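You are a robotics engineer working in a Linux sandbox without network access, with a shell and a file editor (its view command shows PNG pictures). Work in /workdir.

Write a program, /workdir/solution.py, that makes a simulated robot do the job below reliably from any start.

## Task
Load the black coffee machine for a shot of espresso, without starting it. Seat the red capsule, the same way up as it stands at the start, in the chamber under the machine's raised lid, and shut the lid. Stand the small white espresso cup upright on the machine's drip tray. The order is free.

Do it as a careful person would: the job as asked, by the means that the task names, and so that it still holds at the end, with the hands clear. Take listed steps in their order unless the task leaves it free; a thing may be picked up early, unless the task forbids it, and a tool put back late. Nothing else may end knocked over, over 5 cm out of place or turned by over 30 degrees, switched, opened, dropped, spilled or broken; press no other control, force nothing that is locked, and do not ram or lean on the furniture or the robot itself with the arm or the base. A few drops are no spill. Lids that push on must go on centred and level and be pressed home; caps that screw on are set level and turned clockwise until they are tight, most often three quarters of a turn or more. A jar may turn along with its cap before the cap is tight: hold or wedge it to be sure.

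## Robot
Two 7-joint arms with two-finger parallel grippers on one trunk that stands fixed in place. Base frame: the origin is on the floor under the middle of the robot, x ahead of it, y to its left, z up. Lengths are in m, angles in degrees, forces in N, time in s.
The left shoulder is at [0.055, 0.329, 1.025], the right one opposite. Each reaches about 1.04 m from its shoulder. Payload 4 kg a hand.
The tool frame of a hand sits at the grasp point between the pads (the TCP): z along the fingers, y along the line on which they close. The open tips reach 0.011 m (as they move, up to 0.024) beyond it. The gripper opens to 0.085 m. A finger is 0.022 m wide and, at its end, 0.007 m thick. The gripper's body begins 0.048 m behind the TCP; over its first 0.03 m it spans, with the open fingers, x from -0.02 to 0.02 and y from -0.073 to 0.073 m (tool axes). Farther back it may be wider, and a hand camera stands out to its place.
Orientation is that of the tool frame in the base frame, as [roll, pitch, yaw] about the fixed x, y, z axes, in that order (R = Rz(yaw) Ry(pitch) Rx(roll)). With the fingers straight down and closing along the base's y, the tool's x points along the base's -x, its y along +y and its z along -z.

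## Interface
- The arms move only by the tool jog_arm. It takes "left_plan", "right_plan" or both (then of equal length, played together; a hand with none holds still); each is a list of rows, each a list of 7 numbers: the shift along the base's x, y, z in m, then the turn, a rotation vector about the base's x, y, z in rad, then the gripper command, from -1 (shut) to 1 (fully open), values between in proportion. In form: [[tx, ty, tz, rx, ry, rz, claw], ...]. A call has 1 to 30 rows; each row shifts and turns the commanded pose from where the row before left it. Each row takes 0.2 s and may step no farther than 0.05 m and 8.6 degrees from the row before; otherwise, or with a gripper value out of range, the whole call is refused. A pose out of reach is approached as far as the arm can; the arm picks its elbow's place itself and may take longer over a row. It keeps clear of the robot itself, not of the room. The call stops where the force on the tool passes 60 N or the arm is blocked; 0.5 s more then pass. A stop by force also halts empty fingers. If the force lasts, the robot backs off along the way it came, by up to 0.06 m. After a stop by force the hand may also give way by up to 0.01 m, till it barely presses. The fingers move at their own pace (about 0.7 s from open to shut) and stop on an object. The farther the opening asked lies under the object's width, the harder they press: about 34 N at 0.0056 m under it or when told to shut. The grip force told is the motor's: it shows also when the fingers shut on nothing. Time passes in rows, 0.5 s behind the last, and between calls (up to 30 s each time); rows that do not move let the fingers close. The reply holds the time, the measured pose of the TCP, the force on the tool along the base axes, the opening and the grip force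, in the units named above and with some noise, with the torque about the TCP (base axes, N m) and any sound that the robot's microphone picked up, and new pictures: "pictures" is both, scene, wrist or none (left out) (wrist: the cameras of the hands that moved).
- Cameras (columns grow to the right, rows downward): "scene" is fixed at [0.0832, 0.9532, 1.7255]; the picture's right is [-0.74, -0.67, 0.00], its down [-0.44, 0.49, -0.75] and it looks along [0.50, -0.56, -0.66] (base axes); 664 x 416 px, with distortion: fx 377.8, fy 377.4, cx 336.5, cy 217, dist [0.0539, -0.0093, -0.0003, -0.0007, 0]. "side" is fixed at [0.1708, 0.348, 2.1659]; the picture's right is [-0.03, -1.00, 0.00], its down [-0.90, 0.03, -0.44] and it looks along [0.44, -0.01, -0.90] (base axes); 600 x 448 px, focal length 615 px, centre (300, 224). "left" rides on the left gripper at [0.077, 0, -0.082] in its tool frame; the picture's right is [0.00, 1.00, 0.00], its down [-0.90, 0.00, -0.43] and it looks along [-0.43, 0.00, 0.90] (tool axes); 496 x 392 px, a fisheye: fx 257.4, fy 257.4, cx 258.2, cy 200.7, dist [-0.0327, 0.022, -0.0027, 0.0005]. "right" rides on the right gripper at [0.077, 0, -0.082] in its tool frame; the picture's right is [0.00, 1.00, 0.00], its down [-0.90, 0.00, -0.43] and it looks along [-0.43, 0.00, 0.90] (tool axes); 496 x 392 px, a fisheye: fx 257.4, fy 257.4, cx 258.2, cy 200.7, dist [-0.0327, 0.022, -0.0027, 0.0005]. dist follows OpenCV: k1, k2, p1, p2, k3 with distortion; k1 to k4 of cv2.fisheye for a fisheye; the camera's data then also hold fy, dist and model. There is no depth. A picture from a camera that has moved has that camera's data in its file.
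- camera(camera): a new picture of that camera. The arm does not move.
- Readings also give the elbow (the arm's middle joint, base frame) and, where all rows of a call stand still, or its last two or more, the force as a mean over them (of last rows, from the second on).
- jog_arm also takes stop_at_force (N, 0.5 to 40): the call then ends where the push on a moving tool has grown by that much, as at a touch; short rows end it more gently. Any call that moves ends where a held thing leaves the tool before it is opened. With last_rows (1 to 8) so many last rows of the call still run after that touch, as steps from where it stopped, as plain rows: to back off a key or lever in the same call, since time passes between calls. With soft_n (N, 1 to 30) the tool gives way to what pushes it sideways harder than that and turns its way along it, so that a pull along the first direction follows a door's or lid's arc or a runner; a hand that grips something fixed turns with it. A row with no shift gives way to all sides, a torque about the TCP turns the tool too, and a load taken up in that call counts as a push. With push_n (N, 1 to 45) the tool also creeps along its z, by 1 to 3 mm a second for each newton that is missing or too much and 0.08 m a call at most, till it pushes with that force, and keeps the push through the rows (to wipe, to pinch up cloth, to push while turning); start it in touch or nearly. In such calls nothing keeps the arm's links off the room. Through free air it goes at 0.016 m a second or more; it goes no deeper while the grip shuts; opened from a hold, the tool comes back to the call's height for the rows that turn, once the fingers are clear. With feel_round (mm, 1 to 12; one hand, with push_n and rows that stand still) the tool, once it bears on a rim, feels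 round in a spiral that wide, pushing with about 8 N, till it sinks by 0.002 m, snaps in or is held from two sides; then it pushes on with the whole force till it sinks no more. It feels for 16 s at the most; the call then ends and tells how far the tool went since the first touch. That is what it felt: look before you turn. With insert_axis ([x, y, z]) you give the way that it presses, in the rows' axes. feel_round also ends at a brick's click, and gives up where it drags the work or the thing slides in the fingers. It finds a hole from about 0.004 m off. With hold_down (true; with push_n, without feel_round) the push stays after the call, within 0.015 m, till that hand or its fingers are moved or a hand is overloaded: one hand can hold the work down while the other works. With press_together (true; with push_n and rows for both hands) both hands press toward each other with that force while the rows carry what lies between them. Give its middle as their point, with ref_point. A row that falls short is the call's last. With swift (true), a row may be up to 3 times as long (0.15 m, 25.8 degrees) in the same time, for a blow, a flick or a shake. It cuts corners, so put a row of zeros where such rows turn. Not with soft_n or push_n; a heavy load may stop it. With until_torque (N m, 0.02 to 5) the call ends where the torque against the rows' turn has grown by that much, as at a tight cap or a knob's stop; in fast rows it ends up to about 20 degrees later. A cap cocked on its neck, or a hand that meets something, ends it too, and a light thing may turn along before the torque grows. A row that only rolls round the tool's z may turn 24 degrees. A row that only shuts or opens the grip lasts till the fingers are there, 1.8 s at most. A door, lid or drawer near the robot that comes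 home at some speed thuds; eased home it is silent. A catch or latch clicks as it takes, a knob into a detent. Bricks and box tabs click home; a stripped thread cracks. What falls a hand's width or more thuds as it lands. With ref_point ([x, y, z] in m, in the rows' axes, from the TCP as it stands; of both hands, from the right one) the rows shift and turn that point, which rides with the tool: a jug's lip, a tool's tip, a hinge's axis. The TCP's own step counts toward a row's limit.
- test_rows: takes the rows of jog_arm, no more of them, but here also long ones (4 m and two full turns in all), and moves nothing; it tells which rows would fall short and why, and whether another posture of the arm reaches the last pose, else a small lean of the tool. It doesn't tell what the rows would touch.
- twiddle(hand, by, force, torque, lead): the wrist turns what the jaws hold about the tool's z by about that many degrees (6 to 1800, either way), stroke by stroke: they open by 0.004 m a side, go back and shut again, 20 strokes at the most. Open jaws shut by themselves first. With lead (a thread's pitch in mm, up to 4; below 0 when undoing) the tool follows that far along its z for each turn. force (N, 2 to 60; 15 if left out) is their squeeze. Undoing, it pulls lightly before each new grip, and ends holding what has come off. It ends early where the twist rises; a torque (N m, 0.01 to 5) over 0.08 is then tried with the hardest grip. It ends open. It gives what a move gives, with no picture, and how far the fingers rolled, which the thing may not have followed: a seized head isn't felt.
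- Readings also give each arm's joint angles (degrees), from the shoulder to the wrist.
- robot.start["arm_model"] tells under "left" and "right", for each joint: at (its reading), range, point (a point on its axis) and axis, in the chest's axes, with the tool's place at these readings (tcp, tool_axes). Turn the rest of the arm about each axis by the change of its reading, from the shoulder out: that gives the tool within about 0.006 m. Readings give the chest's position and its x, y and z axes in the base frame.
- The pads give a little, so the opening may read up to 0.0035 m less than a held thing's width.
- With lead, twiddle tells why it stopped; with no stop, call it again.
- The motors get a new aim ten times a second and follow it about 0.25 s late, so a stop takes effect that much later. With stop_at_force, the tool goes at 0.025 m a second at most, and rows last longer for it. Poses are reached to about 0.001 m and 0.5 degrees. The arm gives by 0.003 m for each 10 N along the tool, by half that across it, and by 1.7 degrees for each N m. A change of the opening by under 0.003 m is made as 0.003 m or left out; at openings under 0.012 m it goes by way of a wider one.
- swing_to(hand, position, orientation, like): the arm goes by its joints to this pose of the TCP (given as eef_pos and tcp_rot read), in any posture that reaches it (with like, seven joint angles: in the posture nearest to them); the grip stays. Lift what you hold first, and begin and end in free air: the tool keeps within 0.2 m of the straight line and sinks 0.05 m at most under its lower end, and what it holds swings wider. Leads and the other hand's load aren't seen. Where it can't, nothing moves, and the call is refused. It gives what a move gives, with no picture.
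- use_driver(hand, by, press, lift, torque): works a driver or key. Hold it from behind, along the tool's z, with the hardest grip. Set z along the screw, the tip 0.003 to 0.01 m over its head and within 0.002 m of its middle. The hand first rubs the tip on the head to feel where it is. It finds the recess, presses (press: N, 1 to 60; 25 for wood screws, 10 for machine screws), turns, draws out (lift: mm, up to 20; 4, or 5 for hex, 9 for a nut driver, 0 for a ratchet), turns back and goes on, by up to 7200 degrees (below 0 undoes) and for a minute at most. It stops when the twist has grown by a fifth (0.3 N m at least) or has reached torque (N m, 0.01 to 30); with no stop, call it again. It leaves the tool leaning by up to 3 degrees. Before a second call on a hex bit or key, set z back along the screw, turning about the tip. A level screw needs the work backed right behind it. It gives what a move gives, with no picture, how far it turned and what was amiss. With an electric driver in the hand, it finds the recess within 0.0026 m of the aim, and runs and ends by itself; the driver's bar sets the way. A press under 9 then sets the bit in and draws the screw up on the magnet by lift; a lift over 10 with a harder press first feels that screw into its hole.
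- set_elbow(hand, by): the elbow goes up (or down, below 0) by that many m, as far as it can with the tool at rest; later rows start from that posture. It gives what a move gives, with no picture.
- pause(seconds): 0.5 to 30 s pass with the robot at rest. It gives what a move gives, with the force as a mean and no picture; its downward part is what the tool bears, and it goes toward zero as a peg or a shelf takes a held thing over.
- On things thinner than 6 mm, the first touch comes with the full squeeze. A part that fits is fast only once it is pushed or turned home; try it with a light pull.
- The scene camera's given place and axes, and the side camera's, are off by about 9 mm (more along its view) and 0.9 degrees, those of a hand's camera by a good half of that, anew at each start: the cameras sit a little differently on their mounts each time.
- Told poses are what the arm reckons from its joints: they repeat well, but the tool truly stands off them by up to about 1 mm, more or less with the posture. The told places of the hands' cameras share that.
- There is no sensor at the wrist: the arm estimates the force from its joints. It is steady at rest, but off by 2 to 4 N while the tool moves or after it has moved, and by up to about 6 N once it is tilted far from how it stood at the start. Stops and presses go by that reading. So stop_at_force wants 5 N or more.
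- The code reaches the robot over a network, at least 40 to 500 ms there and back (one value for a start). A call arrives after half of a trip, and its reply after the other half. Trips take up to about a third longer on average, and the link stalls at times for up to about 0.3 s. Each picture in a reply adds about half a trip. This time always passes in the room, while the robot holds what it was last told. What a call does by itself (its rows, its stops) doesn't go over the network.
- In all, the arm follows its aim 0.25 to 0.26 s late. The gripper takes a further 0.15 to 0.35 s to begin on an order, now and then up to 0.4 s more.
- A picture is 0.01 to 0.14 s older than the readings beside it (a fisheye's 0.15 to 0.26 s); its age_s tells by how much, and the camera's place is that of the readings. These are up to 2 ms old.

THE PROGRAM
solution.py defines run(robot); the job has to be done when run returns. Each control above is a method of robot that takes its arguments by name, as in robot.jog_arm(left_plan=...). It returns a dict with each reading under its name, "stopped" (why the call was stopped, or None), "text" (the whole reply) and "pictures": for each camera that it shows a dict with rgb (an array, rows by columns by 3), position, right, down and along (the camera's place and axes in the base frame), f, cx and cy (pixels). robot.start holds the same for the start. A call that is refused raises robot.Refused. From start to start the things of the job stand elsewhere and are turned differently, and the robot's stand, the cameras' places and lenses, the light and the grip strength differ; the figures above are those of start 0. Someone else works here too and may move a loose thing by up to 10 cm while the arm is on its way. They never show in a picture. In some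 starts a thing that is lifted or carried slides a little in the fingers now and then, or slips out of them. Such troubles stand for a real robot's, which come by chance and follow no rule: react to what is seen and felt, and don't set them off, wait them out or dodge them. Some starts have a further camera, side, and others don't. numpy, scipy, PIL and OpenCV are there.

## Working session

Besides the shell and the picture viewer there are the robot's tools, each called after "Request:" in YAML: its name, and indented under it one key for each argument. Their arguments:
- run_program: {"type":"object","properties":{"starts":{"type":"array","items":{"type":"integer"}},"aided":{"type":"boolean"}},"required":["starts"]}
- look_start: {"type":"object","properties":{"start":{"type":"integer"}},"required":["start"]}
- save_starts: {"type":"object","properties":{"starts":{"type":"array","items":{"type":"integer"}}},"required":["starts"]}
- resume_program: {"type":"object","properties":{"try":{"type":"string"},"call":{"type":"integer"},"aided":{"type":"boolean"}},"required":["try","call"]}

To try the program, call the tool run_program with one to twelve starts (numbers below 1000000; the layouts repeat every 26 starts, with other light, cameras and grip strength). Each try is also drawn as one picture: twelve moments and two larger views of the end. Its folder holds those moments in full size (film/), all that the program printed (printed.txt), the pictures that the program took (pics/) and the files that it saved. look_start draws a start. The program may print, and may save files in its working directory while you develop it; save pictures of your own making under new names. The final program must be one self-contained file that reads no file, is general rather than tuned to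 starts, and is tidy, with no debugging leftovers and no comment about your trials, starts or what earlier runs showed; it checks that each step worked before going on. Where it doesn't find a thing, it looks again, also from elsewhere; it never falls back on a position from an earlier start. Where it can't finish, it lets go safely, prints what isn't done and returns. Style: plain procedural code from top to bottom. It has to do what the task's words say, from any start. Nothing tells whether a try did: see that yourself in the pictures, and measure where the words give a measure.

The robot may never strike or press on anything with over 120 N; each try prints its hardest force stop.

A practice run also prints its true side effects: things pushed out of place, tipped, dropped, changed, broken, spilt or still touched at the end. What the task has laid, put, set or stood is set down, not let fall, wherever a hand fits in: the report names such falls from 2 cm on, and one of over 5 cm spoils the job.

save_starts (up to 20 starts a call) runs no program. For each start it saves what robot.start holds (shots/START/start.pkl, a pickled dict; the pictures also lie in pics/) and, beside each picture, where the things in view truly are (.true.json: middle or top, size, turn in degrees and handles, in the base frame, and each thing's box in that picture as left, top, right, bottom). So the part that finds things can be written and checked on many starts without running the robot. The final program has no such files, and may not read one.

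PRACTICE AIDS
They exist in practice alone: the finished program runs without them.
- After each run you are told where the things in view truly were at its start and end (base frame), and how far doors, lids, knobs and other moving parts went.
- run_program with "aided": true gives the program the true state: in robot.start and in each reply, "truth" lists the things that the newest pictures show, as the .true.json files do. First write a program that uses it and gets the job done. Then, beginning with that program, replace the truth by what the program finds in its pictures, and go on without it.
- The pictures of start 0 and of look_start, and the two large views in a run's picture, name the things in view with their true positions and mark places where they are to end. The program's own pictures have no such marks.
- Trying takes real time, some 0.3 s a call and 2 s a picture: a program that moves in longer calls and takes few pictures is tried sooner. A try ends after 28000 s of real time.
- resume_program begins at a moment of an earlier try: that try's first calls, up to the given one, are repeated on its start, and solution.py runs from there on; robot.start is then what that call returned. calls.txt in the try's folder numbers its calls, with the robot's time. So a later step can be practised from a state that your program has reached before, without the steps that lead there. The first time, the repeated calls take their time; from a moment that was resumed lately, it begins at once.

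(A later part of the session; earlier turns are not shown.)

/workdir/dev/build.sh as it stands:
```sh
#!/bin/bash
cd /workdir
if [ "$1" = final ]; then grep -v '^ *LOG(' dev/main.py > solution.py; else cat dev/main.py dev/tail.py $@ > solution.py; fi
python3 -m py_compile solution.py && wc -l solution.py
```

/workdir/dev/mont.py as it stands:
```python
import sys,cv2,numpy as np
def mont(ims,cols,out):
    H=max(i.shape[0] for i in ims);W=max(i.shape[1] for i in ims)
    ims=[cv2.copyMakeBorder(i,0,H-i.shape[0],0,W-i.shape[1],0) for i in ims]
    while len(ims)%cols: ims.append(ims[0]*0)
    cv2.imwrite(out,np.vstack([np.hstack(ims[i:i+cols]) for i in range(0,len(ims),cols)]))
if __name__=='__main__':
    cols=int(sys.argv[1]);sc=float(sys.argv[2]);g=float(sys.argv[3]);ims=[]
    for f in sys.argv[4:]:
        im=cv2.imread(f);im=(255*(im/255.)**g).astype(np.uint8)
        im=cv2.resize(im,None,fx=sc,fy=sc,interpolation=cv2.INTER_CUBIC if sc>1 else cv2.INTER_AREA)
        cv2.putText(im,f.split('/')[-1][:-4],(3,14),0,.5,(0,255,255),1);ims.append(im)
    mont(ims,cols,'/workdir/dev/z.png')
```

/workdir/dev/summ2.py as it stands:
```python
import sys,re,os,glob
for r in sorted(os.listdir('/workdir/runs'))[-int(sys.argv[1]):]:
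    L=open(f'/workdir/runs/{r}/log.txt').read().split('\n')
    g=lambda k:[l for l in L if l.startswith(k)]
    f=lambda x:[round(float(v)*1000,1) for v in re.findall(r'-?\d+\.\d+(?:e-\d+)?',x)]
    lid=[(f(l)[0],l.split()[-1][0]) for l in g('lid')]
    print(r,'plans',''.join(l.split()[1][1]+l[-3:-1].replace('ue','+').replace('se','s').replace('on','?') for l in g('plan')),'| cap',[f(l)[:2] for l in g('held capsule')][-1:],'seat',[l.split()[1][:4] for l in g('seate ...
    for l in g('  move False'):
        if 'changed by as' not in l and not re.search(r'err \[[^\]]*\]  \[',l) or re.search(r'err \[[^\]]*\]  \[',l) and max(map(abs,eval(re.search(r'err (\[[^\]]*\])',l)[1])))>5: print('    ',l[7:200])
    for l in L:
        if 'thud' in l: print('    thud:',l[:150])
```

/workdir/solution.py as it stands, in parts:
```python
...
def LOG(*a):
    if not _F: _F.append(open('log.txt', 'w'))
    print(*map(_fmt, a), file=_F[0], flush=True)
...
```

```bash
cd /workdir && for r in runs/046_*; do echo $r; grep -h '^spotted\|^machine\|^unfl\|unreach' $r/log.txt | awk '{printf "%s:%s,%s  ", substr($1,1,4), $(NF-1), $NF} END {print ""}' | sed -E 's/\[[^]]*\],//g'; grep -m6 '^  move' $r/log.txt | tail -1 | cut -c1-150; done; python3 dev/summ2.py 6 | cut -c1-220; ls runs/043_start267/pics/*.png | xargs -n1 basename | tr '\n' ' '; python3 dev/mont.py 4 1 1 $(ls runs/043_start267/pics/*_left.png | sed -n '2p;5p;6p;10,18p')
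```

```text
runs/046_start1
spot:60  mach:100,4  mach:200,8  mach:293,12  
  move True [-0.36,-0.06,1.21,16.189,45.0] err [-0.5,0.6,0.5,0.0,0.3]  [38,5,6,86,41,67,-70] (-0.3 -0.9 0.1) 0.0851 25.2 
runs/046_start21
spot:57  mach:92,4  mach:199,8  mach:295,12  
  move True [-0.36,-0.06,1.21,-1.676,45.0] err [-0.1,0.6,-1.6,0.2,0.2]  [-93,-51,-35,104,-66,88,47] (-0.7 0.9 1.5) 0.0852 22.6 
runs/046_start276
spot:64  mach:98,4  mach:198,8  mach:295,12  unfl:46.2,-15.3)  
  move True [-0.36,-0.06,1.21,0.063,45.0] err [-1.2,-0.6,0.1,0.1,-0.1]  [2,-17,-10,106,8,46,-16] (-2.2 -1.7 2.2) 0.0852 22.9 
runs/046_start524
spot:61  mach:96,4  mach:194,8  mach:291,12  unfl:46.4,-17.0)  
  move True [-0.36,-0.06,1.21,0.005,45.0] err [-0.5,-0.1,-0.1,0.1,0.0]  [3,-17,-9,106,9,46,-17] (1.1 1.6 1.8) 0.0853 24.6 
runs/046_start603
spot:16  spot:56  mach:99,4  mach:200,8  mach:296,12  
  move True [-0.36,-0.06,1.21,20.607,45.0] err [-0.3,-0.2,-0.9,-0.3,0.0]  [52,16,7,74,41,75,-75] (1.4 2.4 -1.1) 0.0851 30.1 
runs/046_start7
spot:64  mach:100,4  mach:200,8  mach:300,12  unfl:76.8,58.6)  
  move True [-0.36,-0.06,1.21,3.288,45.0] err [-0.1,-1.3,0.6,0.0,-0.1]  [-103,-37,-37,106,-61,81,60] (1.8 -0.8 0.6) 0.0851 24.1 
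046_start1 plans a+u+ | cap [[-1.5, -0.2]] seat ['0.91'] cup [[3.5, 0.1, -4.0]] lid [(5.4, 'F'), (0.9, 'T')] unreach 0
046_start21 plans asa+u+ | cap [[0.2, -0.3]] seat ['0.94'] cup [[4.1, -0.0, -3.2]] lid [(5.4, 'F'), (1.1, 'T')] unreach 0
046_start276 plans a+u+ | cap [[-0.6, 0.2]] seat ['0.92'] cup [[0.8, -0.1, -2.9]] lid [(5.9, 'F'), (0.8, 'T')] unreach 0
046_start524 plans a+u+ | cap [[-0.5, -0.1]] seat ['0.89'] cup [[3.0, -0.1, -3.8]] lid [(5.5, 'F'), (0.8, 'T')] unreach 0
046_start603 plans a+u+ | cap [[-1.3, -0.3]] seat ['0.92'] cup [[2.8, 0.5, -2.9]] lid [(7.2, 'F'), (2.5, 'T')] unreach 0
046_start7 plans a+u+ | cap [[-1.3, 0.5]] seat ['0.93'] cup [[3.7, 1.0, -3.4]] lid [(6.4, 'F'), (1.7, 'T')] unreach 0
000_left.png 000_right.png 000_scene.png 000_side.png 001_scene.png 007_left.png 009_left.png 012_left.png 014_left.png 021_left.png 023_left.png 029_left.png 031_left.png 036_left.png 043_left.png 047_left.png 049_left.png 058_left.png 061_left.png 064_left.png 069_left.png 076_left.png 100_left.png 
```

View /workdir/dev/z.png

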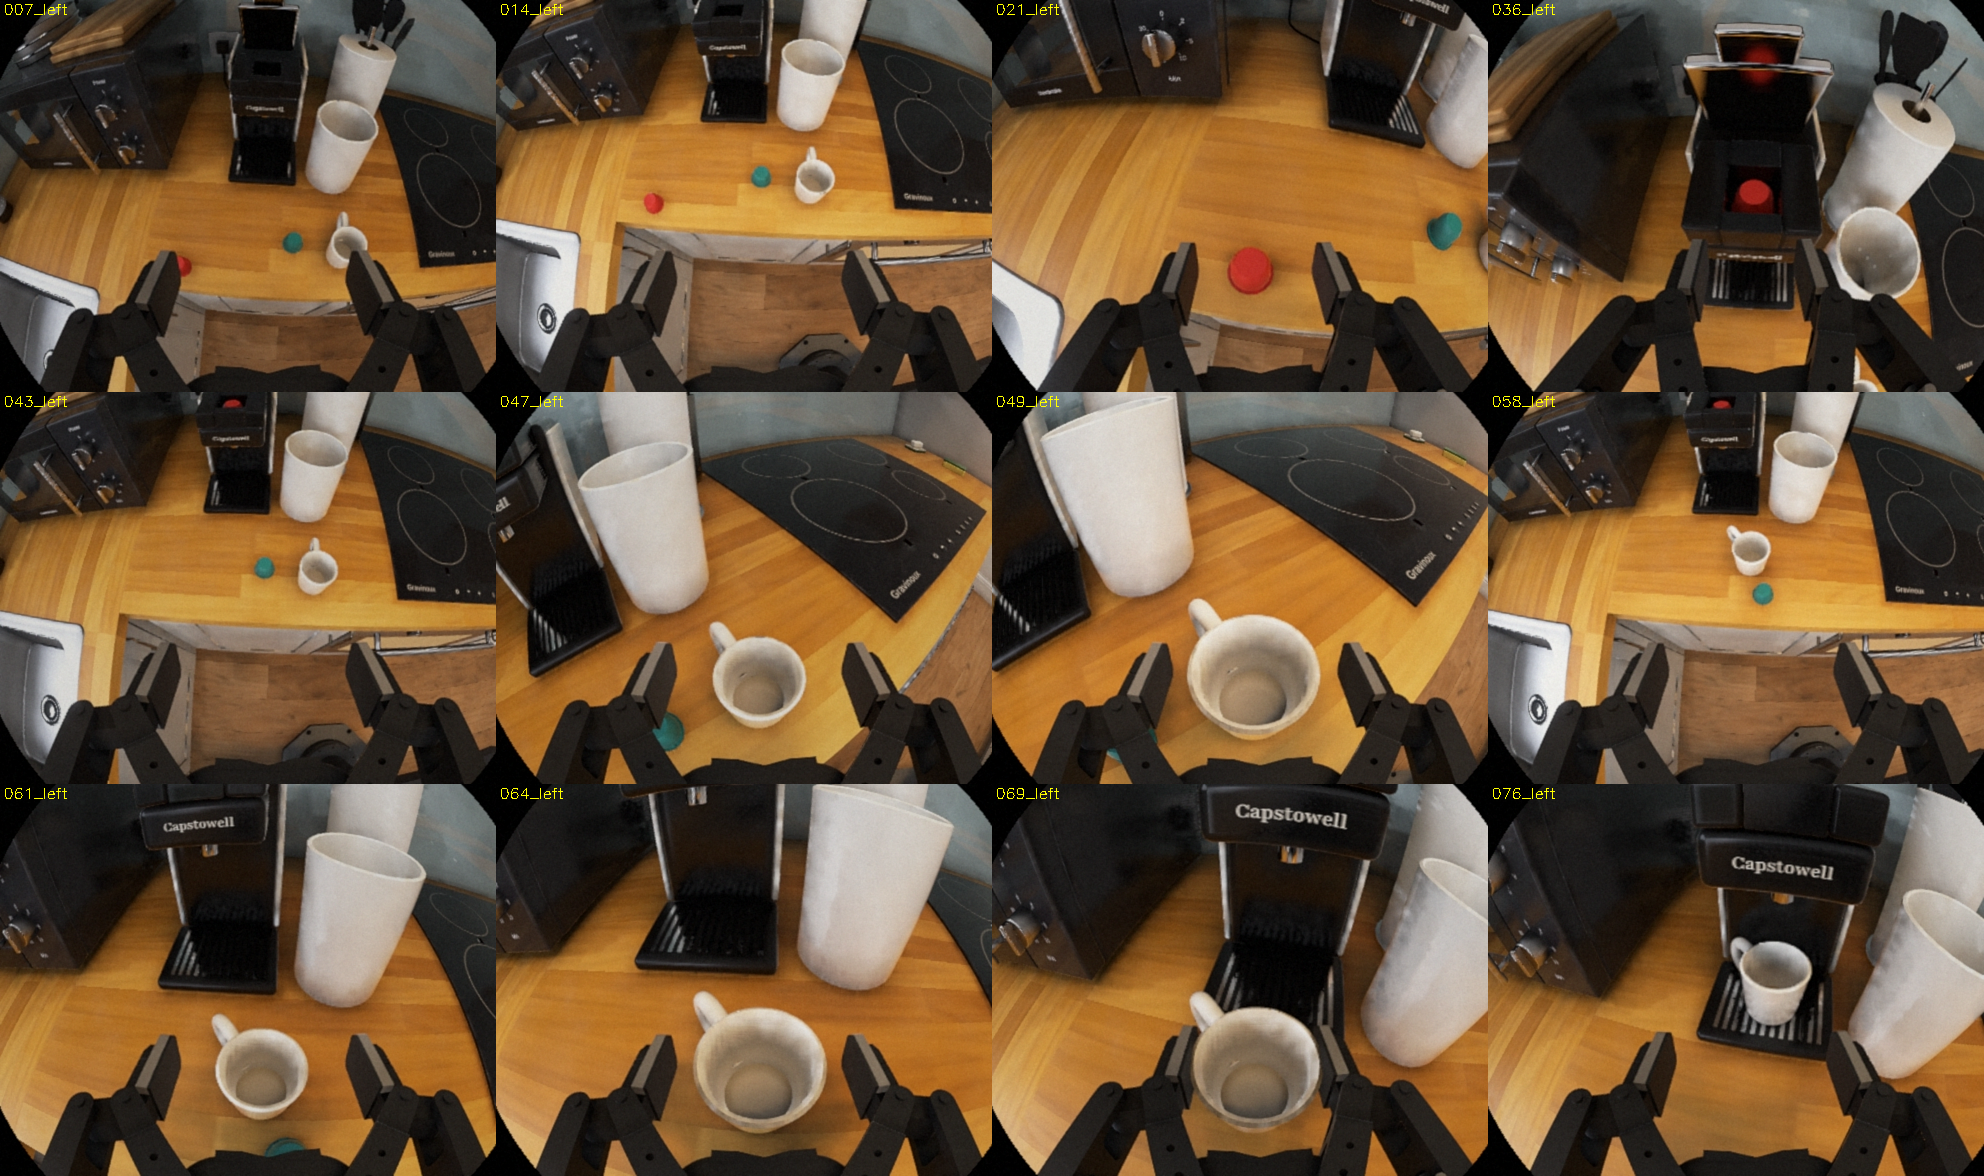

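```bash
cd /workdir && bash dev/build.sh final && cp solution.py dev/final_v047.py && cp dev/main.py dev/main_v047.py && awk 'length>120' solution.py; grep -c "LOG\|pickle\|open(" solution.py; diff dev/final_v042.py solution.py | grep '^>' | cut -c3-; python3 -m pyflakes solution.py 2>&1 | head -5
```

```text
1111 solution.py
0

# Where the machine is sought (middle and span of x, y, yaw); how freely its place and a camera's mount are fitted.
WITHIN_REACH = [0.72, 0, 0], [0.42, 0.9, 80]
FIT_SPREAD = np.array([0.05, 0.05, 20, 0.004, 0.004, 0.005, 0.008, 0.008, 0.008])
def search_machine(view, guess, spans, ruled_out=()):
    """The [x, y, yaw] within spans of a guess at which the colours fit the machine best."""
        for place in ruled_out:
            score[:, np.linalg.norm(spots[:, :2] - place[:2], axis=1) < 0.12] *= 0.01
    return guess
def spot_machine(view):
    """The machine's place in a hand's picture, or None. Dark corners look alike, so its edges must agree as well."""
    ruled_out = []
    for _ in range(3):
        guess = search_machine(view, *WITHIN_REACH, ruled_out)
        fit, agree = fit_edges([(view, 'mouth'), (view, 'tray')], np.r_[guess, np.zeros(6)], FIT_SPREAD, 18)
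        if agree >= 40:
            return fit[:3]
        ruled_out.append(guess)
    return None


def approach(s, machine):
    """Takes the nearer hand high before a supposed machine, its camera to the front. The other hand goes back first."""
    hand, last = 'left' if machine[1] > 0 else 'right', s['hand']
    if last not in (None, hand):
        rest = turn.T @ (s['robot'].start[last + '_eef_pos'] - origin)
    raised = [pose([*q[:2], 1.2], (q[3] + s['front']) / 2, q[4]), pose([*q[:2], 1.21], s['front'], q[4])]
    return (hand == last or move(s, raised)) and travel(s, pose([-0.3, 0, 1.22], s['front'], 55))
def measure_machine(s):
    """Looks at the machine from near by, and fits its place and the camera's mount together."""
    view, jobs = look(s), []
    s['machine'] = search_machine(view, s['machine'], [0.05, 0.05, 16])
        fit, agree = fit_edges(jobs, np.r_[s['machine'], np.zeros(6)], FIT_SPREAD, 18)
    """The hands look from before the counter, first on the side where the scene camera seems to show the machine."""
    scene = prepare(s['robot'].camera(camera='scene')['pictures']['scene'])
    side = 1 if search_machine(scene, *WITHIN_REACH)[1] > 0 else -1
    for y, yaw in ((0.33, 0), (0.15, -20), (-0.33, 0), (-0.15, 20)):
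        place = spot_machine(look(s)) if approach(s, [0.75, side * y, side * yaw]) else None
        if place is not None and approach(s, place) and measure_machine(s):
            return True
python3.13: No module named pyflakes
```

Request:
run_program:
  starts: [277,278,279,280,281,282,283,284,285,286,287,288]

```text
start 277: the program ran to its end; ended at 164 s after 80 calls; force stops 0; side effects: none; picture: runs/047_start277/film.png
truly, at the start (base frame, m): coffee capsule middle [0.663, 0.549, 0.933], turned 93.0 degrees; capsule chamber top [0.821, 0.38, 1.11], turned 0.0 degrees; capsule lid middle [0.857, 0.38, 1.195], turned to 62.0 degrees (shut 0.0, open 80.0); espresso cup middle [0.635, 0.201, 0.949], turned -149.0 degrees; coffee machine drip tray top [0.812, 0.38, 0.936], turned 0.0 degrees; hob four zone key middle [0.624, -0.355, 0.926], slid to -0.0 (shut 0.0, open 0.002); hob three zone key middle [0.624, -0.315, 0.926], slid to -0.0 (shut 0.0, open 0.002); hob two zone key middle [0.624, -0.275, 0.926], slid to -0.0 (shut 0.0, open 0.002); hob one zone key middle [0.624, -0.235, 0.926], slid to -0.0 (shut 0.0, open 0.002); hob plus key middle [0.624, -0.175, 0.926], slid to -0.0 (shut 0.0, open 0.002); oven temperature dial middle [0.564, -0.375, 0.82], turned to 0.0 degrees (shut 0.0, open 260.0); hob minus key middle [0.624, -0.135, 0.926], slid to -0.0 (shut 0.0, open 0.002); tap spout middle [0.279, 1.017, 1.192], turned to 0.0 degrees (shut 0.0, open 60.0); hob power key middle [0.624, -0.095, 0.926], slid to -0.0 (shut 0.0, open 0.002)
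truly, at the end (base frame, m): coffee capsule middle [0.819, 0.38, 1.123], turned 75.0 degrees; capsule chamber top [0.821, 0.38, 1.11], turned 0.0 degrees; capsule lid middle [0.827, 0.38, 1.147], turned to -0.0 degrees (shut 0.0, open 80.0); espresso cup middle [0.791, 0.37, 0.965], turned -151.0 degrees; coffee machine drip tray top [0.812, 0.38, 0.936], turned 0.0 degrees; hob four zone key middle [0.624, -0.355, 0.926], slid to -0.0 (shut 0.0, open 0.002); hob three zone key middle [0.624, -0.315, 0.926], slid to -0.0 (shut 0.0, open 0.002); hob two zone key middle [0.624, -0.275, 0.926], slid to -0.0 (shut 0.0, open 0.002); coffee capsule middle [0.645, 0.32, 0.933], turned 0.0 degrees; hob one zone key middle [0.624, -0.235, 0.926], slid to -0.0 (shut 0.0, open 0.002); hob plus key middle [0.624, -0.175, 0.926], slid to -0.0 (shut 0.0, open 0.002); oven temperature dial middle [0.564, -0.375, 0.82], turned to 0.0 degrees (shut 0.0, open 260.0); hob minus key middle [0.624, -0.135, 0.926], slid to -0.0 (shut 0.0, open 0.002); hob power key middle [0.624, -0.095, 0.926], slid to -0.0 (shut 0.0, open 0.002); used capsule pot middle [0.8, 0.245, 0.995], turned 0.0 degrees; microwave power dial middle [0.76, 0.626, 1.114], turned to 180.0 degrees (shut 0.0, open 180.0)
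truly, parts that move: capsule lid turns from 0 (shut) to 80 (open) degrees: 62 at the start, -0 to 62 on the way, -0 at the end; hob four zone key slides from 0 (shut) to 2 (open) mm: -0 at the start, -0 to -0 on the way, -0 at the end; hob three zone key slides from 0 (shut) to 2 (open) mm: -0 at the start, -0 to -0 on the way, -0 at the end; hob two zone key slides from 0 (shut) to 2 (open) mm: -0 at the start, -0 to -0 on the way, -0 at the end; hob one zone key slides from 0 (shut) to 2 (open) mm: -0 at the start, -0 to -0 on the way, -0 at the end; hob plus key slides from 0 (shut) to 2 (open) mm: -0 at the start, -0 to -0 on the way, -0 at the end; oven temperature dial turns from 0 (shut) to 260 (open) degrees: 0 at the start, 0 to 0 on the way, 0 at the end; hob minus key slides from 0 (shut) to 2 (open) mm: -0 at the start, -0 to -0 on the way, -0 at the end
The capsule is not in the hand; looking for it again.
Done: cup on the tray, capsule seated, lid shut.

start 278: the program ran to its end; ended at 127 s after 68 calls; force stops 0; side effects: none; picture: runs/047_start278/film.png
truly, at the start (base frame, m): coffee capsule middle [0.833, -0.205, 0.933], turned -48.0 degrees; capsule chamber top [0.814, -0.347, 1.11], turned -45.0 degrees; capsule lid middle [0.839, -0.372, 1.195], turned to 62.0 degrees (shut 0.0, open 80.0); espresso cup middle [0.54, -0.367, 0.949], turned -178.0 degrees; coffee machine drip tray top [0.808, -0.341, 0.936], turned -45.0 degrees; hob power key middle [0.339, -0.544, 0.926], slid to -0.0 (shut 0.0, open 0.002); hob minus key middle [0.31, -0.572, 0.926], slid to -0.0 (shut 0.0, open 0.002); oven mode dial middle [0.338, -0.459, 0.82], turned to 0.0 degrees (shut 0.0, open 270.0); coffee capsule middle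 [0.647, -0.265, 0.933], turned -45.0 degrees; hob plus key middle [0.282, -0.6, 0.926], slid to -0.0 (shut 0.0, open 0.002); used capsule pot middle [0.704, -0.428, 0.995], turned -45.0 degrees; hob one zone key middle [0.24, -0.643, 0.926], slid to -0.0 (shut 0.0, open 0.002); hob two zone key middle [0.211, -0.671, 0.926], slid to -0.0 (shut 0.0, open 0.002)
truly, at the end (base frame, m): coffee capsule middle [0.813, -0.348, 1.123], turned -57.0 degrees; capsule chamber top [0.814, -0.347, 1.11], turned -45.0 degrees; capsule lid middle [0.818, -0.351, 1.147], turned to -0.0 degrees (shut 0.0, open 80.0); espresso cup middle [0.786, -0.333, 0.965], turned 166.0 degrees; coffee machine drip tray top [0.807, -0.341, 0.936], turned -45.0 degrees; coffee capsule middle [0.647, -0.265, 0.933], turned -45.0 degrees; used capsule pot middle [0.704, -0.428, 0.995], turned -45.0 degrees; microwave power dial middle [0.945, -0.13, 1.114], turned to 180.0 degrees (shut 0.0, open 180.0)
truly, parts that move: capsule lid turns from 0 (shut) to 80 (open) degrees: 62 at the start, -0 to 62 on the way, -0 at the end; hob power key slides from 0 (shut) to 2 (open) mm: -0 at the start, -0 to -0 on the way, -0 at the end; hob minus key slides from 0 (shut) to 2 (open) mm: -0 at the start, -0 to -0 on the way, -0 at the end; oven mode dial turns from 0 (shut) to 270 (open) degrees: 0 at the start, 0 to 0 on the way, 0 at the end; hob plus key slides from 0 (shut) to 2 (open) mm: -0 at the start, -0 to -0 on the way, -0 at the end; hob one zone key slides from 0 (shut) to 2 (open) mm: -0 at the start, -0 to -0 on the way, -0 at the end; hob two zone key slides from 0 (shut) to 2 (open) mm: -0 at the start, -0 to -0 on the way, -0 at the end; microwave power dial turns from 0 (shut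) to 180 (open) degrees: 180 at the start, 180 to 180 on the way, 180 at the end
Done: cup on the tray, capsule seated, lid shut.

start 279: the program ran to its end; ended at 144 s after 68 calls; force stops 0; side effects: none; picture: runs/047_start279/film.png
truly, at the start (base frame, m): coffee capsule middle [0.652, 0.516, 0.933], turned 140.0 degrees; capsule chamber top [0.821, 0.38, 1.11], turned 0.0 degrees; capsule lid middle [0.857, 0.38, 1.195], turned to 62.0 degrees (shut 0.0, open 80.0); espresso cup middle [0.584, 0.153, 0.949], turned 109.0 degrees; coffee machine drip tray top [0.812, 0.38, 0.936], turned 0.0 degrees; hob four zone key middle [0.624, -0.355, 0.926], slid to -0.0 (shut 0.0, open 0.002); hob three zone key middle [0.624, -0.315, 0.926], slid to -0.0 (shut 0.0, open 0.002); hob two zone key middle [0.624, -0.275, 0.926], slid to -0.0 (shut 0.0, open 0.002); hob one zone key middle [0.624, -0.235, 0.926], slid to -0.0 (shut 0.0, open 0.002); hob plus key middle [0.624, -0.175, 0.926], slid to -0.0 (shut 0.0, open 0.002); oven temperature dial middle [0.564, -0.375, 0.82], turned to 0.0 degrees (shut 0.0, open 260.0); hob minus key middle [0.624, -0.135, 0.926], slid to -0.0 (shut 0.0, open 0.002); tap spout middle [0.279, 1.017, 1.192], turned to 0.0 degrees (shut 0.0, open 60.0); hob power key middle [0.624, -0.095, 0.926], slid to -0.0 (shut 0.0, open 0.002)
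truly, at the end (base frame, m): coffee capsule middle [0.82, 0.38, 1.123], turned 130.0 degrees; capsule chamber top [0.821, 0.38, 1.11], turned 0.0 degrees; capsule lid middle [0.827, 0.38, 1.147], turned to -0.0 degrees (shut 0.0, open 80.0); espresso cup middle [0.791, 0.389, 0.965], turned 150.0 degrees; coffee machine drip tray top [0.812, 0.38, 0.936], turned 0.0 degrees; hob four zone key middle [0.624, -0.355, 0.926], slid to -0.0 (shut 0.0, open 0.002); hob three zone key middle [0.624, -0.315, 0.926], slid to -0.0 (shut 0.0, open 0.002); hob two zone key middle [0.624, -0.275, 0.926], slid to -0.0 (shut 0.0, open 0.002); coffee capsule middle [0.645, 0.32, 0.933], turned 0.0 degrees; hob one zone key middle [0.624, -0.235, 0.926], slid to -0.0 (shut 0.0, open 0.002); hob plus key middle [0.624, -0.175, 0.926], slid to -0.0 (shut 0.0, open 0.002); oven temperature dial middle [0.564, -0.375, 0.82], turned to 0.0 degrees (shut 0.0, open 260.0); hob minus key middle [0.624, -0.135, 0.926], slid to -0.0 (shut 0.0, open 0.002); hob power key middle [0.624, -0.095, 0.926], slid to -0.0 (shut 0.0, open 0.002); used capsule pot middle [0.8, 0.245, 0.995], turned 0.0 degrees; microwave power dial middle [0.76, 0.626, 1.114], turned to 180.0 degrees (shut 0.0, open 180.0)
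truly, parts that move: capsule lid turns from 0 (shut) to 80 (open) degrees: 62 at the start, -0 to 62 on the way, -0 at the end; hob four zone key slides from 0 (shut) to 2 (open) mm: -0 at the start, -0 to -0 on the way, -0 at the end; hob three zone key slides from 0 (shut) to 2 (open) mm: -0 at the start, -0 to -0 on the way, -0 at the end; hob two zone key slides from 0 (shut) to 2 (open) mm: -0 at the start, -0 to -0 on the way, -0 at the end; hob one zone key slides from 0 (shut) to 2 (open) mm: -0 at the start, -0 to -0 on the way, -0 at the end; hob plus key slides from 0 (shut) to 2 (open) mm: -0 at the start, -0 to -0 on the way, -0 at the end; oven temperature dial turns from 0 (shut) to 260 (open) degrees: 0 at the start, 0 to 0 on the way, 0 at the end; hob minus key slides from 0 (shut) to 2 (open) mm: -0 at the start, -0 to -0 on the way, -0 at the end
Done: cup on the tray, capsule seated, lid shut.

start 280: the program ran to its end; ended at 170 s after 80 calls; force stops 0; side effects: none; picture: runs/047_start280/film.png
truly, at the start (base frame, m): coffee capsule middle [0.779, -0.214, 0.933], turned 152.0 degrees; capsule chamber top [0.814, -0.347, 1.11], turned -45.0 degrees; capsule lid middle [0.839, -0.372, 1.195], turned to 62.0 degrees (shut 0.0, open 80.0); espresso cup middle [0.542, -0.445, 0.949], turned 170.0 degrees; coffee machine drip tray top [0.808, -0.341, 0.936], turned -45.0 degrees; hob power key middle [0.339, -0.544, 0.926], slid to -0.0 (shut 0.0, open 0.002); hob minus key middle [0.31, -0.572, 0.926], slid to -0.0 (shut 0.0, open 0.002); oven mode dial middle [0.338, -0.459, 0.82], turned to 0.0 degrees (shut 0.0, open 270.0); coffee capsule middle [0.647, -0.265, 0.933], turned -45.0 degrees; hob plus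 key middle [0.282, -0.6, 0.926], slid to -0.0 (shut 0.0, open 0.002); used capsule pot middle [0.704, -0.428, 0.995], turned -45.0 degrees; hob one zone key middle [0.24, -0.643, 0.926], slid to -0.0 (shut 0.0, open 0.002); hob two zone key middle [0.211, -0.671, 0.926], slid to -0.0 (shut 0.0, open 0.002)
truly, at the end (base frame, m): coffee capsule middle [0.813, -0.344, 1.123], turned 142.0 degrees; capsule chamber top [0.814, -0.347, 1.11], turned -45.0 degrees; capsule lid middle [0.818, -0.351, 1.147], turned to -0.0 degrees (shut 0.0, open 80.0); espresso cup middle [0.784, -0.332, 0.965], turned 168.0 degrees; coffee machine drip tray top [0.808, -0.341, 0.936], turned -45.0 degrees; coffee capsule middle [0.647, -0.265, 0.933], turned -45.0 degrees; used capsule pot middle [0.704, -0.428, 0.995], turned -45.0 degrees; microwave power dial middle [0.945, -0.13, 1.114], turned to 180.0 degrees (shut 0.0, open 180.0)
truly, parts that move: capsule lid turns from 0 (shut) to 80 (open) degrees: 62 at the start, -0 to 62 on the way, -0 at the end; hob power key slides from 0 (shut) to 2 (open) mm: -0 at the start, -0 to -0 on the way, -0 at the end; hob minus key slides from 0 (shut) to 2 (open) mm: -0 at the start, -0 to -0 on the way, -0 at the end; oven mode dial turns from 0 (shut) to 270 (open) degrees: 0 at the start, 0 to 0 on the way, 0 at the end; hob plus key slides from 0 (shut) to 2 (open) mm: -0 at the start, -0 to -0 on the way, -0 at the end; hob one zone key slides from 0 (shut) to 2 (open) mm: -0 at the start, -0 to -0 on the way, -0 at the end; hob two zone key slides from 0 (shut) to 2 (open) mm: -0 at the start, -0 to -0 on the way, -0 at the end; microwave power dial turns from 0 (shut) to 180 (open) degrees: 180 at the start, 180 to 180 on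 the way, 180 at the end
The cup is not in the hand; looking for it again.
Done: cup on the tray, capsule seated, lid shut.

start 281: the program ran to its end; ended at 124 s after 66 calls; force stops 0; side effects: none; picture: runs/047_start281/film.png
truly, at the start (base frame, m): coffee capsule middle [0.597, 0.428, 0.933], turned 106.0 degrees; capsule chamber top [0.821, 0.28, 1.11], turned 0.0 degrees; capsule lid middle [0.857, 0.28, 1.195], turned to 62.0 degrees (shut 0.0, open 80.0); espresso cup middle [0.576, 0.153, 0.949], turned -84.0 degrees; coffee machine drip tray top [0.812, 0.28, 0.936], turned 0.0 degrees; tap spout middle [0.279, 0.917, 1.192], turned to 0.0 degrees (shut 0.0, open 60.0); hob one zone key middle [0.624, -0.335, 0.926], slid to -0.0 (shut 0.0, open 0.002); hob two zone key middle [0.624, -0.375, 0.926], slid to -0.0 (shut 0.0, open 0.002); hob plus key middle [0.624, -0.275, 0.926], slid to -0.0 (shut 0.0, open 0.002); hob three zone key middle [0.624, -0.415, 0.926], slid to -0.0 (shut 0.0, open 0.002); hob minus key middle [0.624, -0.235, 0.926], slid to -0.0 (shut 0.0, open 0.002); hob four zone key middle [0.624, -0.455, 0.926], slid to -0.0 (shut 0.0, open 0.002); hob power key middle [0.624, -0.195, 0.926], slid to -0.0 (shut 0.0, open 0.002); hot tap middle [0.216, 0.995, 0.993], turned to 0.0 degrees (shut 0.0, open 85.0); oven temperature dial middle [0.564, -0.475, 0.82], turned to 0.0 degrees (shut 0.0, open 260.0); cold tap middle [0.343, 0.995, 0.993], turned to 0.0 degrees (shut 0.0, open 85.0)
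truly, at the end (base frame, m): coffee capsule middle [0.82, 0.281, 1.123], turned 95.0 degrees; capsule chamber top [0.821, 0.28, 1.11], turned 0.0 degrees; capsule lid middle [0.827, 0.28, 1.147], turned to -0.0 degrees (shut 0.0, open 80.0); espresso cup middle [0.82, 0.268, 0.965], turned -47.0 degrees; coffee machine drip tray top [0.812, 0.28, 0.936], turned 0.0 degrees; hob one zone key middle [0.624, -0.335, 0.926], slid to -0.0 (shut 0.0, open 0.002); hob two zone key middle [0.624, -0.375, 0.926], slid to -0.0 (shut 0.0, open 0.002); hob plus key middle [0.624, -0.275, 0.926], slid to -0.0 (shut 0.0, open 0.002); hob three zone key middle [0.624, -0.415, 0.926], slid to -0.0 (shut 0.0, open 0.002); coffee capsule middle [0.645, 0.22, 0.933], turned 0.0 degrees; hob minus key middle [0.624, -0.235, 0.926], slid to -0.0 (shut 0.0, open 0.002); hob four zone key middle [0.624, -0.455, 0.926], slid to -0.0 (shut 0.0, open 0.002); hob power key middle [0.624, -0.195, 0.926], slid to -0.0 (shut 0.0, open 0.002); oven temperature dial middle [0.564, -0.475, 0.82], turned to 0.0 degrees (shut 0.0, open 260.0); used capsule pot middle [0.8, 0.145, 0.995], turned 0.0 degrees; oven mode dial middle [0.564, -0.135, 0.82], turned to 0.0 degrees (shut 0.0, open 270.0)
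truly, parts that move: capsule lid turns from 0 (shut) to 80 (open) degrees: 62 at the start, -0 to 62 on the way, -0 at the end; tap spout turns from 0 (shut) to 60 (open) degrees: 0 at the start, 0 to 0 on the way, 0 at the end; hob one zone key slides from 0 (shut) to 2 (open) mm: -0 at the start, -0 to -0 on the way, -0 at the end; hob two zone key slides from 0 (shut) to 2 (open) mm: -0 at the start, -0 to -0 on the way, -0 at the end; hob plus key slides from 0 (shut) to 2 (open) mm: -0 at the start, -0 to -0 on the way, -0 at the end; hob three zone key slides from 0 (shut) to 2 (open) mm: -0 at the start, -0 to -0 on the way, -0 at the end; hob minus key slides from 0 (shut) to 2 (open) mm: -0 at the start, -0 to -0 on the way, -0 at the end; hob four zone key slides from 0 (shut) to 2 (open) mm: -0 at the start, -0 to -0 on the way, -0 at the end
Done: cup on the tray, capsule seated, lid shut.

start 282: the program ran to its end; ended at 191 s after 95 calls; force stops 0; side effects: none; picture: runs/047_start282/film.png
truly, at the start (base frame, m): coffee capsule middle [0.618, 0.354, 0.933], turned -153.0 degrees; capsule chamber top [0.821, 0.28, 1.11], turned 0.0 degrees; capsule lid middle [0.857, 0.28, 1.195], turned to 62.0 degrees (shut 0.0, open 80.0); espresso cup middle [0.688, 0.058, 0.949], turned 73.0 degrees; coffee machine drip tray top [0.812, 0.28, 0.936], turned 0.0 degrees; hob one zone key middle [0.624, -0.335, 0.926], slid to -0.0 (shut 0.0, open 0.002); hob two zone key middle [0.624, -0.375, 0.926], slid to -0.0 (shut 0.0, open 0.002); hob plus key middle [0.624, -0.275, 0.926], slid to -0.0 (shut 0.0, open 0.002); hob three zone key middle [0.624, -0.415, 0.926], slid to -0.0 (shut 0.0, open 0.002); hob minus key middle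 [0.624, -0.235, 0.926], slid to -0.0 (shut 0.0, open 0.002); hob four zone key middle [0.624, -0.455, 0.926], slid to -0.0 (shut 0.0, open 0.002); hob power key middle [0.624, -0.195, 0.926], slid to -0.0 (shut 0.0, open 0.002); coffee capsule middle [0.645, 0.22, 0.933], turned 0.0 degrees; oven temperature dial middle [0.564, -0.475, 0.82], turned to 0.0 degrees (shut 0.0, open 260.0); oven mode dial middle [0.564, -0.135, 0.82], turned to 0.0 degrees (shut 0.0, open 270.0); microwave power dial middle [0.76, 0.526, 1.114], turned to 180.0 degrees (shut 0.0, open 180.0)
truly, at the end (base frame, m): coffee capsule middle [0.822, 0.278, 1.123], turned 173.0 degrees; capsule chamber top [0.821, 0.28, 1.11], turned 0.0 degrees; capsule lid middle [0.827, 0.28, 1.147], turned to -0.0 degrees (shut 0.0, open 80.0); espresso cup middle [0.817, 0.293, 0.965], turned 48.0 degrees; coffee machine drip tray top [0.812, 0.28, 0.936], turned 0.0 degrees; hob one zone key middle [0.624, -0.335, 0.926], slid to -0.0 (shut 0.0, open 0.002); hob two zone key middle [0.624, -0.375, 0.926], slid to -0.0 (shut 0.0, open 0.002); hob plus key middle [0.624, -0.275, 0.926], slid to -0.0 (shut 0.0, open 0.002); hob three zone key middle [0.624, -0.415, 0.926], slid to -0.0 (shut 0.0, open 0.002); coffee capsule middle [0.645, 0.22, 0.933], turned 0.0 degrees; hob minus key middle [0.624, -0.235, 0.926], slid to -0.0 (shut 0.0, open 0.002); hob four zone key middle [0.624, -0.455, 0.926], slid to -0.0 (shut 0.0, open 0.002); hob power key middle [0.624, -0.195, 0.926], slid to -0.0 (shut 0.0, open 0.002); oven temperature dial middle [0.564, -0.475, 0.82], turned to 0.0 degrees (shut 0.0, open 260.0); used capsule pot middle [0.8, 0.145, 0.995], turned 0.0 degrees; oven mode dial middle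 [0.564, -0.135, 0.82], turned to 0.0 degrees (shut 0.0, open 270.0)
truly, parts that move: capsule lid turns from 0 (shut) to 80 (open) degrees: 62 at the start, -0 to 62 on the way, -0 at the end; hob one zone key slides from 0 (shut) to 2 (open) mm: -0 at the start, -0 to -0 on the way, -0 at the end; hob two zone key slides from 0 (shut) to 2 (open) mm: -0 at the start, -0 to -0 on the way, -0 at the end; hob plus key slides from 0 (shut) to 2 (open) mm: -0 at the start, -0 to -0 on the way, -0 at the end; hob three zone key slides from 0 (shut) to 2 (open) mm: -0 at the start, -0 to -0 on the way, -0 at the end; hob minus key slides from 0 (shut) to 2 (open) mm: -0 at the start, -0 to -0 on the way, -0 at the end; hob four zone key slides from 0 (shut) to 2 (open) mm: -0 at the start, -0 to -0 on the way, -0 at the end; hob power key slides from 0 (shut) to 2 (open) mm: -0 at the start, -0 to -0 on the way, -0 at the end
Done: cup on the tray, capsule seated, lid shut.

start 283: the program ran to its end; ended at 197 s after 99 calls; force stops 0; side effects: none; picture: runs/047_start283/film.png
truly, at the start (base frame, m): coffee capsule middle [0.867, -0.109, 0.933], turned -163.0 degrees; capsule chamber top [0.849, -0.312, 1.11], turned -45.0 degrees; capsule lid middle [0.874, -0.337, 1.195], turned to 62.0 degrees (shut 0.0, open 80.0); espresso cup middle [0.628, -0.303, 0.949], turned 72.0 degrees; coffee machine drip tray top [0.843, -0.305, 0.936], turned -45.0 degrees; hob power key middle [0.374, -0.508, 0.926], slid to -0.0 (shut 0.0, open 0.002); hob minus key middle [0.346, -0.537, 0.926], slid to -0.0 (shut 0.0, open 0.002); hob plus key middle [0.317, -0.565, 0.926], slid to -0.0 (shut 0.0, open 0.002); oven mode dial middle [0.374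, -0.423, 0.82], turned to 0.0 degrees (shut 0.0, open 270.0); hob one zone key middle [0.275, -0.607, 0.926], slid to -0.0 (shut 0.0, open 0.002); coffee capsule middle [0.682, -0.23, 0.933], turned -45.0 degrees; hob two zone key middle [0.247, -0.636, 0.926], slid to -0.0 (shut 0.0, open 0.002); used capsule pot middle [0.739, -0.392, 0.995], turned -45.0 degrees; hob three zone key middle [0.218, -0.664, 0.926], slid to -0.0 (shut 0.0, open 0.002); hob four zone key middle [0.19, -0.692, 0.926], slid to -0.0 (shut 0.0, open 0.002)
truly, at the end (base frame, m): coffee capsule middle [0.847, -0.311, 1.123], turned -171.0 degrees; capsule chamber top [0.849, -0.312, 1.11], turned -45.0 degrees; capsule lid middle [0.853, -0.316, 1.147], turned to -0.0 degrees (shut 0.0, open 80.0); espresso cup middle [0.835, -0.283, 0.965], turned 103.0 degrees; coffee machine drip tray top [0.843, -0.305, 0.936], turned -45.0 degrees; coffee capsule middle [0.682, -0.23, 0.933], turned -45.0 degrees; used capsule pot middle [0.739, -0.392, 0.995], turned -45.0 degrees; microwave power dial middle [0.981, -0.095, 1.114], turned to 180.0 degrees (shut 0.0, open 180.0)
truly, parts that move: capsule lid turns from 0 (shut) to 80 (open) degrees: 62 at the start, -0 to 62 on the way, -0 at the end; hob power key slides from 0 (shut) to 2 (open) mm: -0 at the start, -0 to -0 on the way, -0 at the end; hob minus key slides from 0 (shut) to 2 (open) mm: -0 at the start, -0 to -0 on the way, -0 at the end; hob plus key slides from 0 (shut) to 2 (open) mm: -0 at the start, -0 to -0 on the way, -0 at the end; oven mode dial turns from 0 (shut) to 270 (open) degrees: 0 at the start, 0 to 0 on the way, 0 at the end; hob one zone key slides from 0 (shut) to 2 (open) mm: -0 at the start, -0 to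 -0 on the way, -0 at the end; hob two zone key slides from 0 (shut) to 2 (open) mm: -0 at the start, -0 to -0 on the way, -0 at the end; hob three zone key slides from 0 (shut) to 2 (open) mm: -0 at the start, -0 to -0 on the way, -0 at the end
The capsule is not in the hand; looking for it again.
Done: cup on the tray, capsule seated, lid shut.

start 284: the program ran to its end; ended at 167 s after 81 calls; force stops 0; side effects: none; picture: runs/047_start284/film.png
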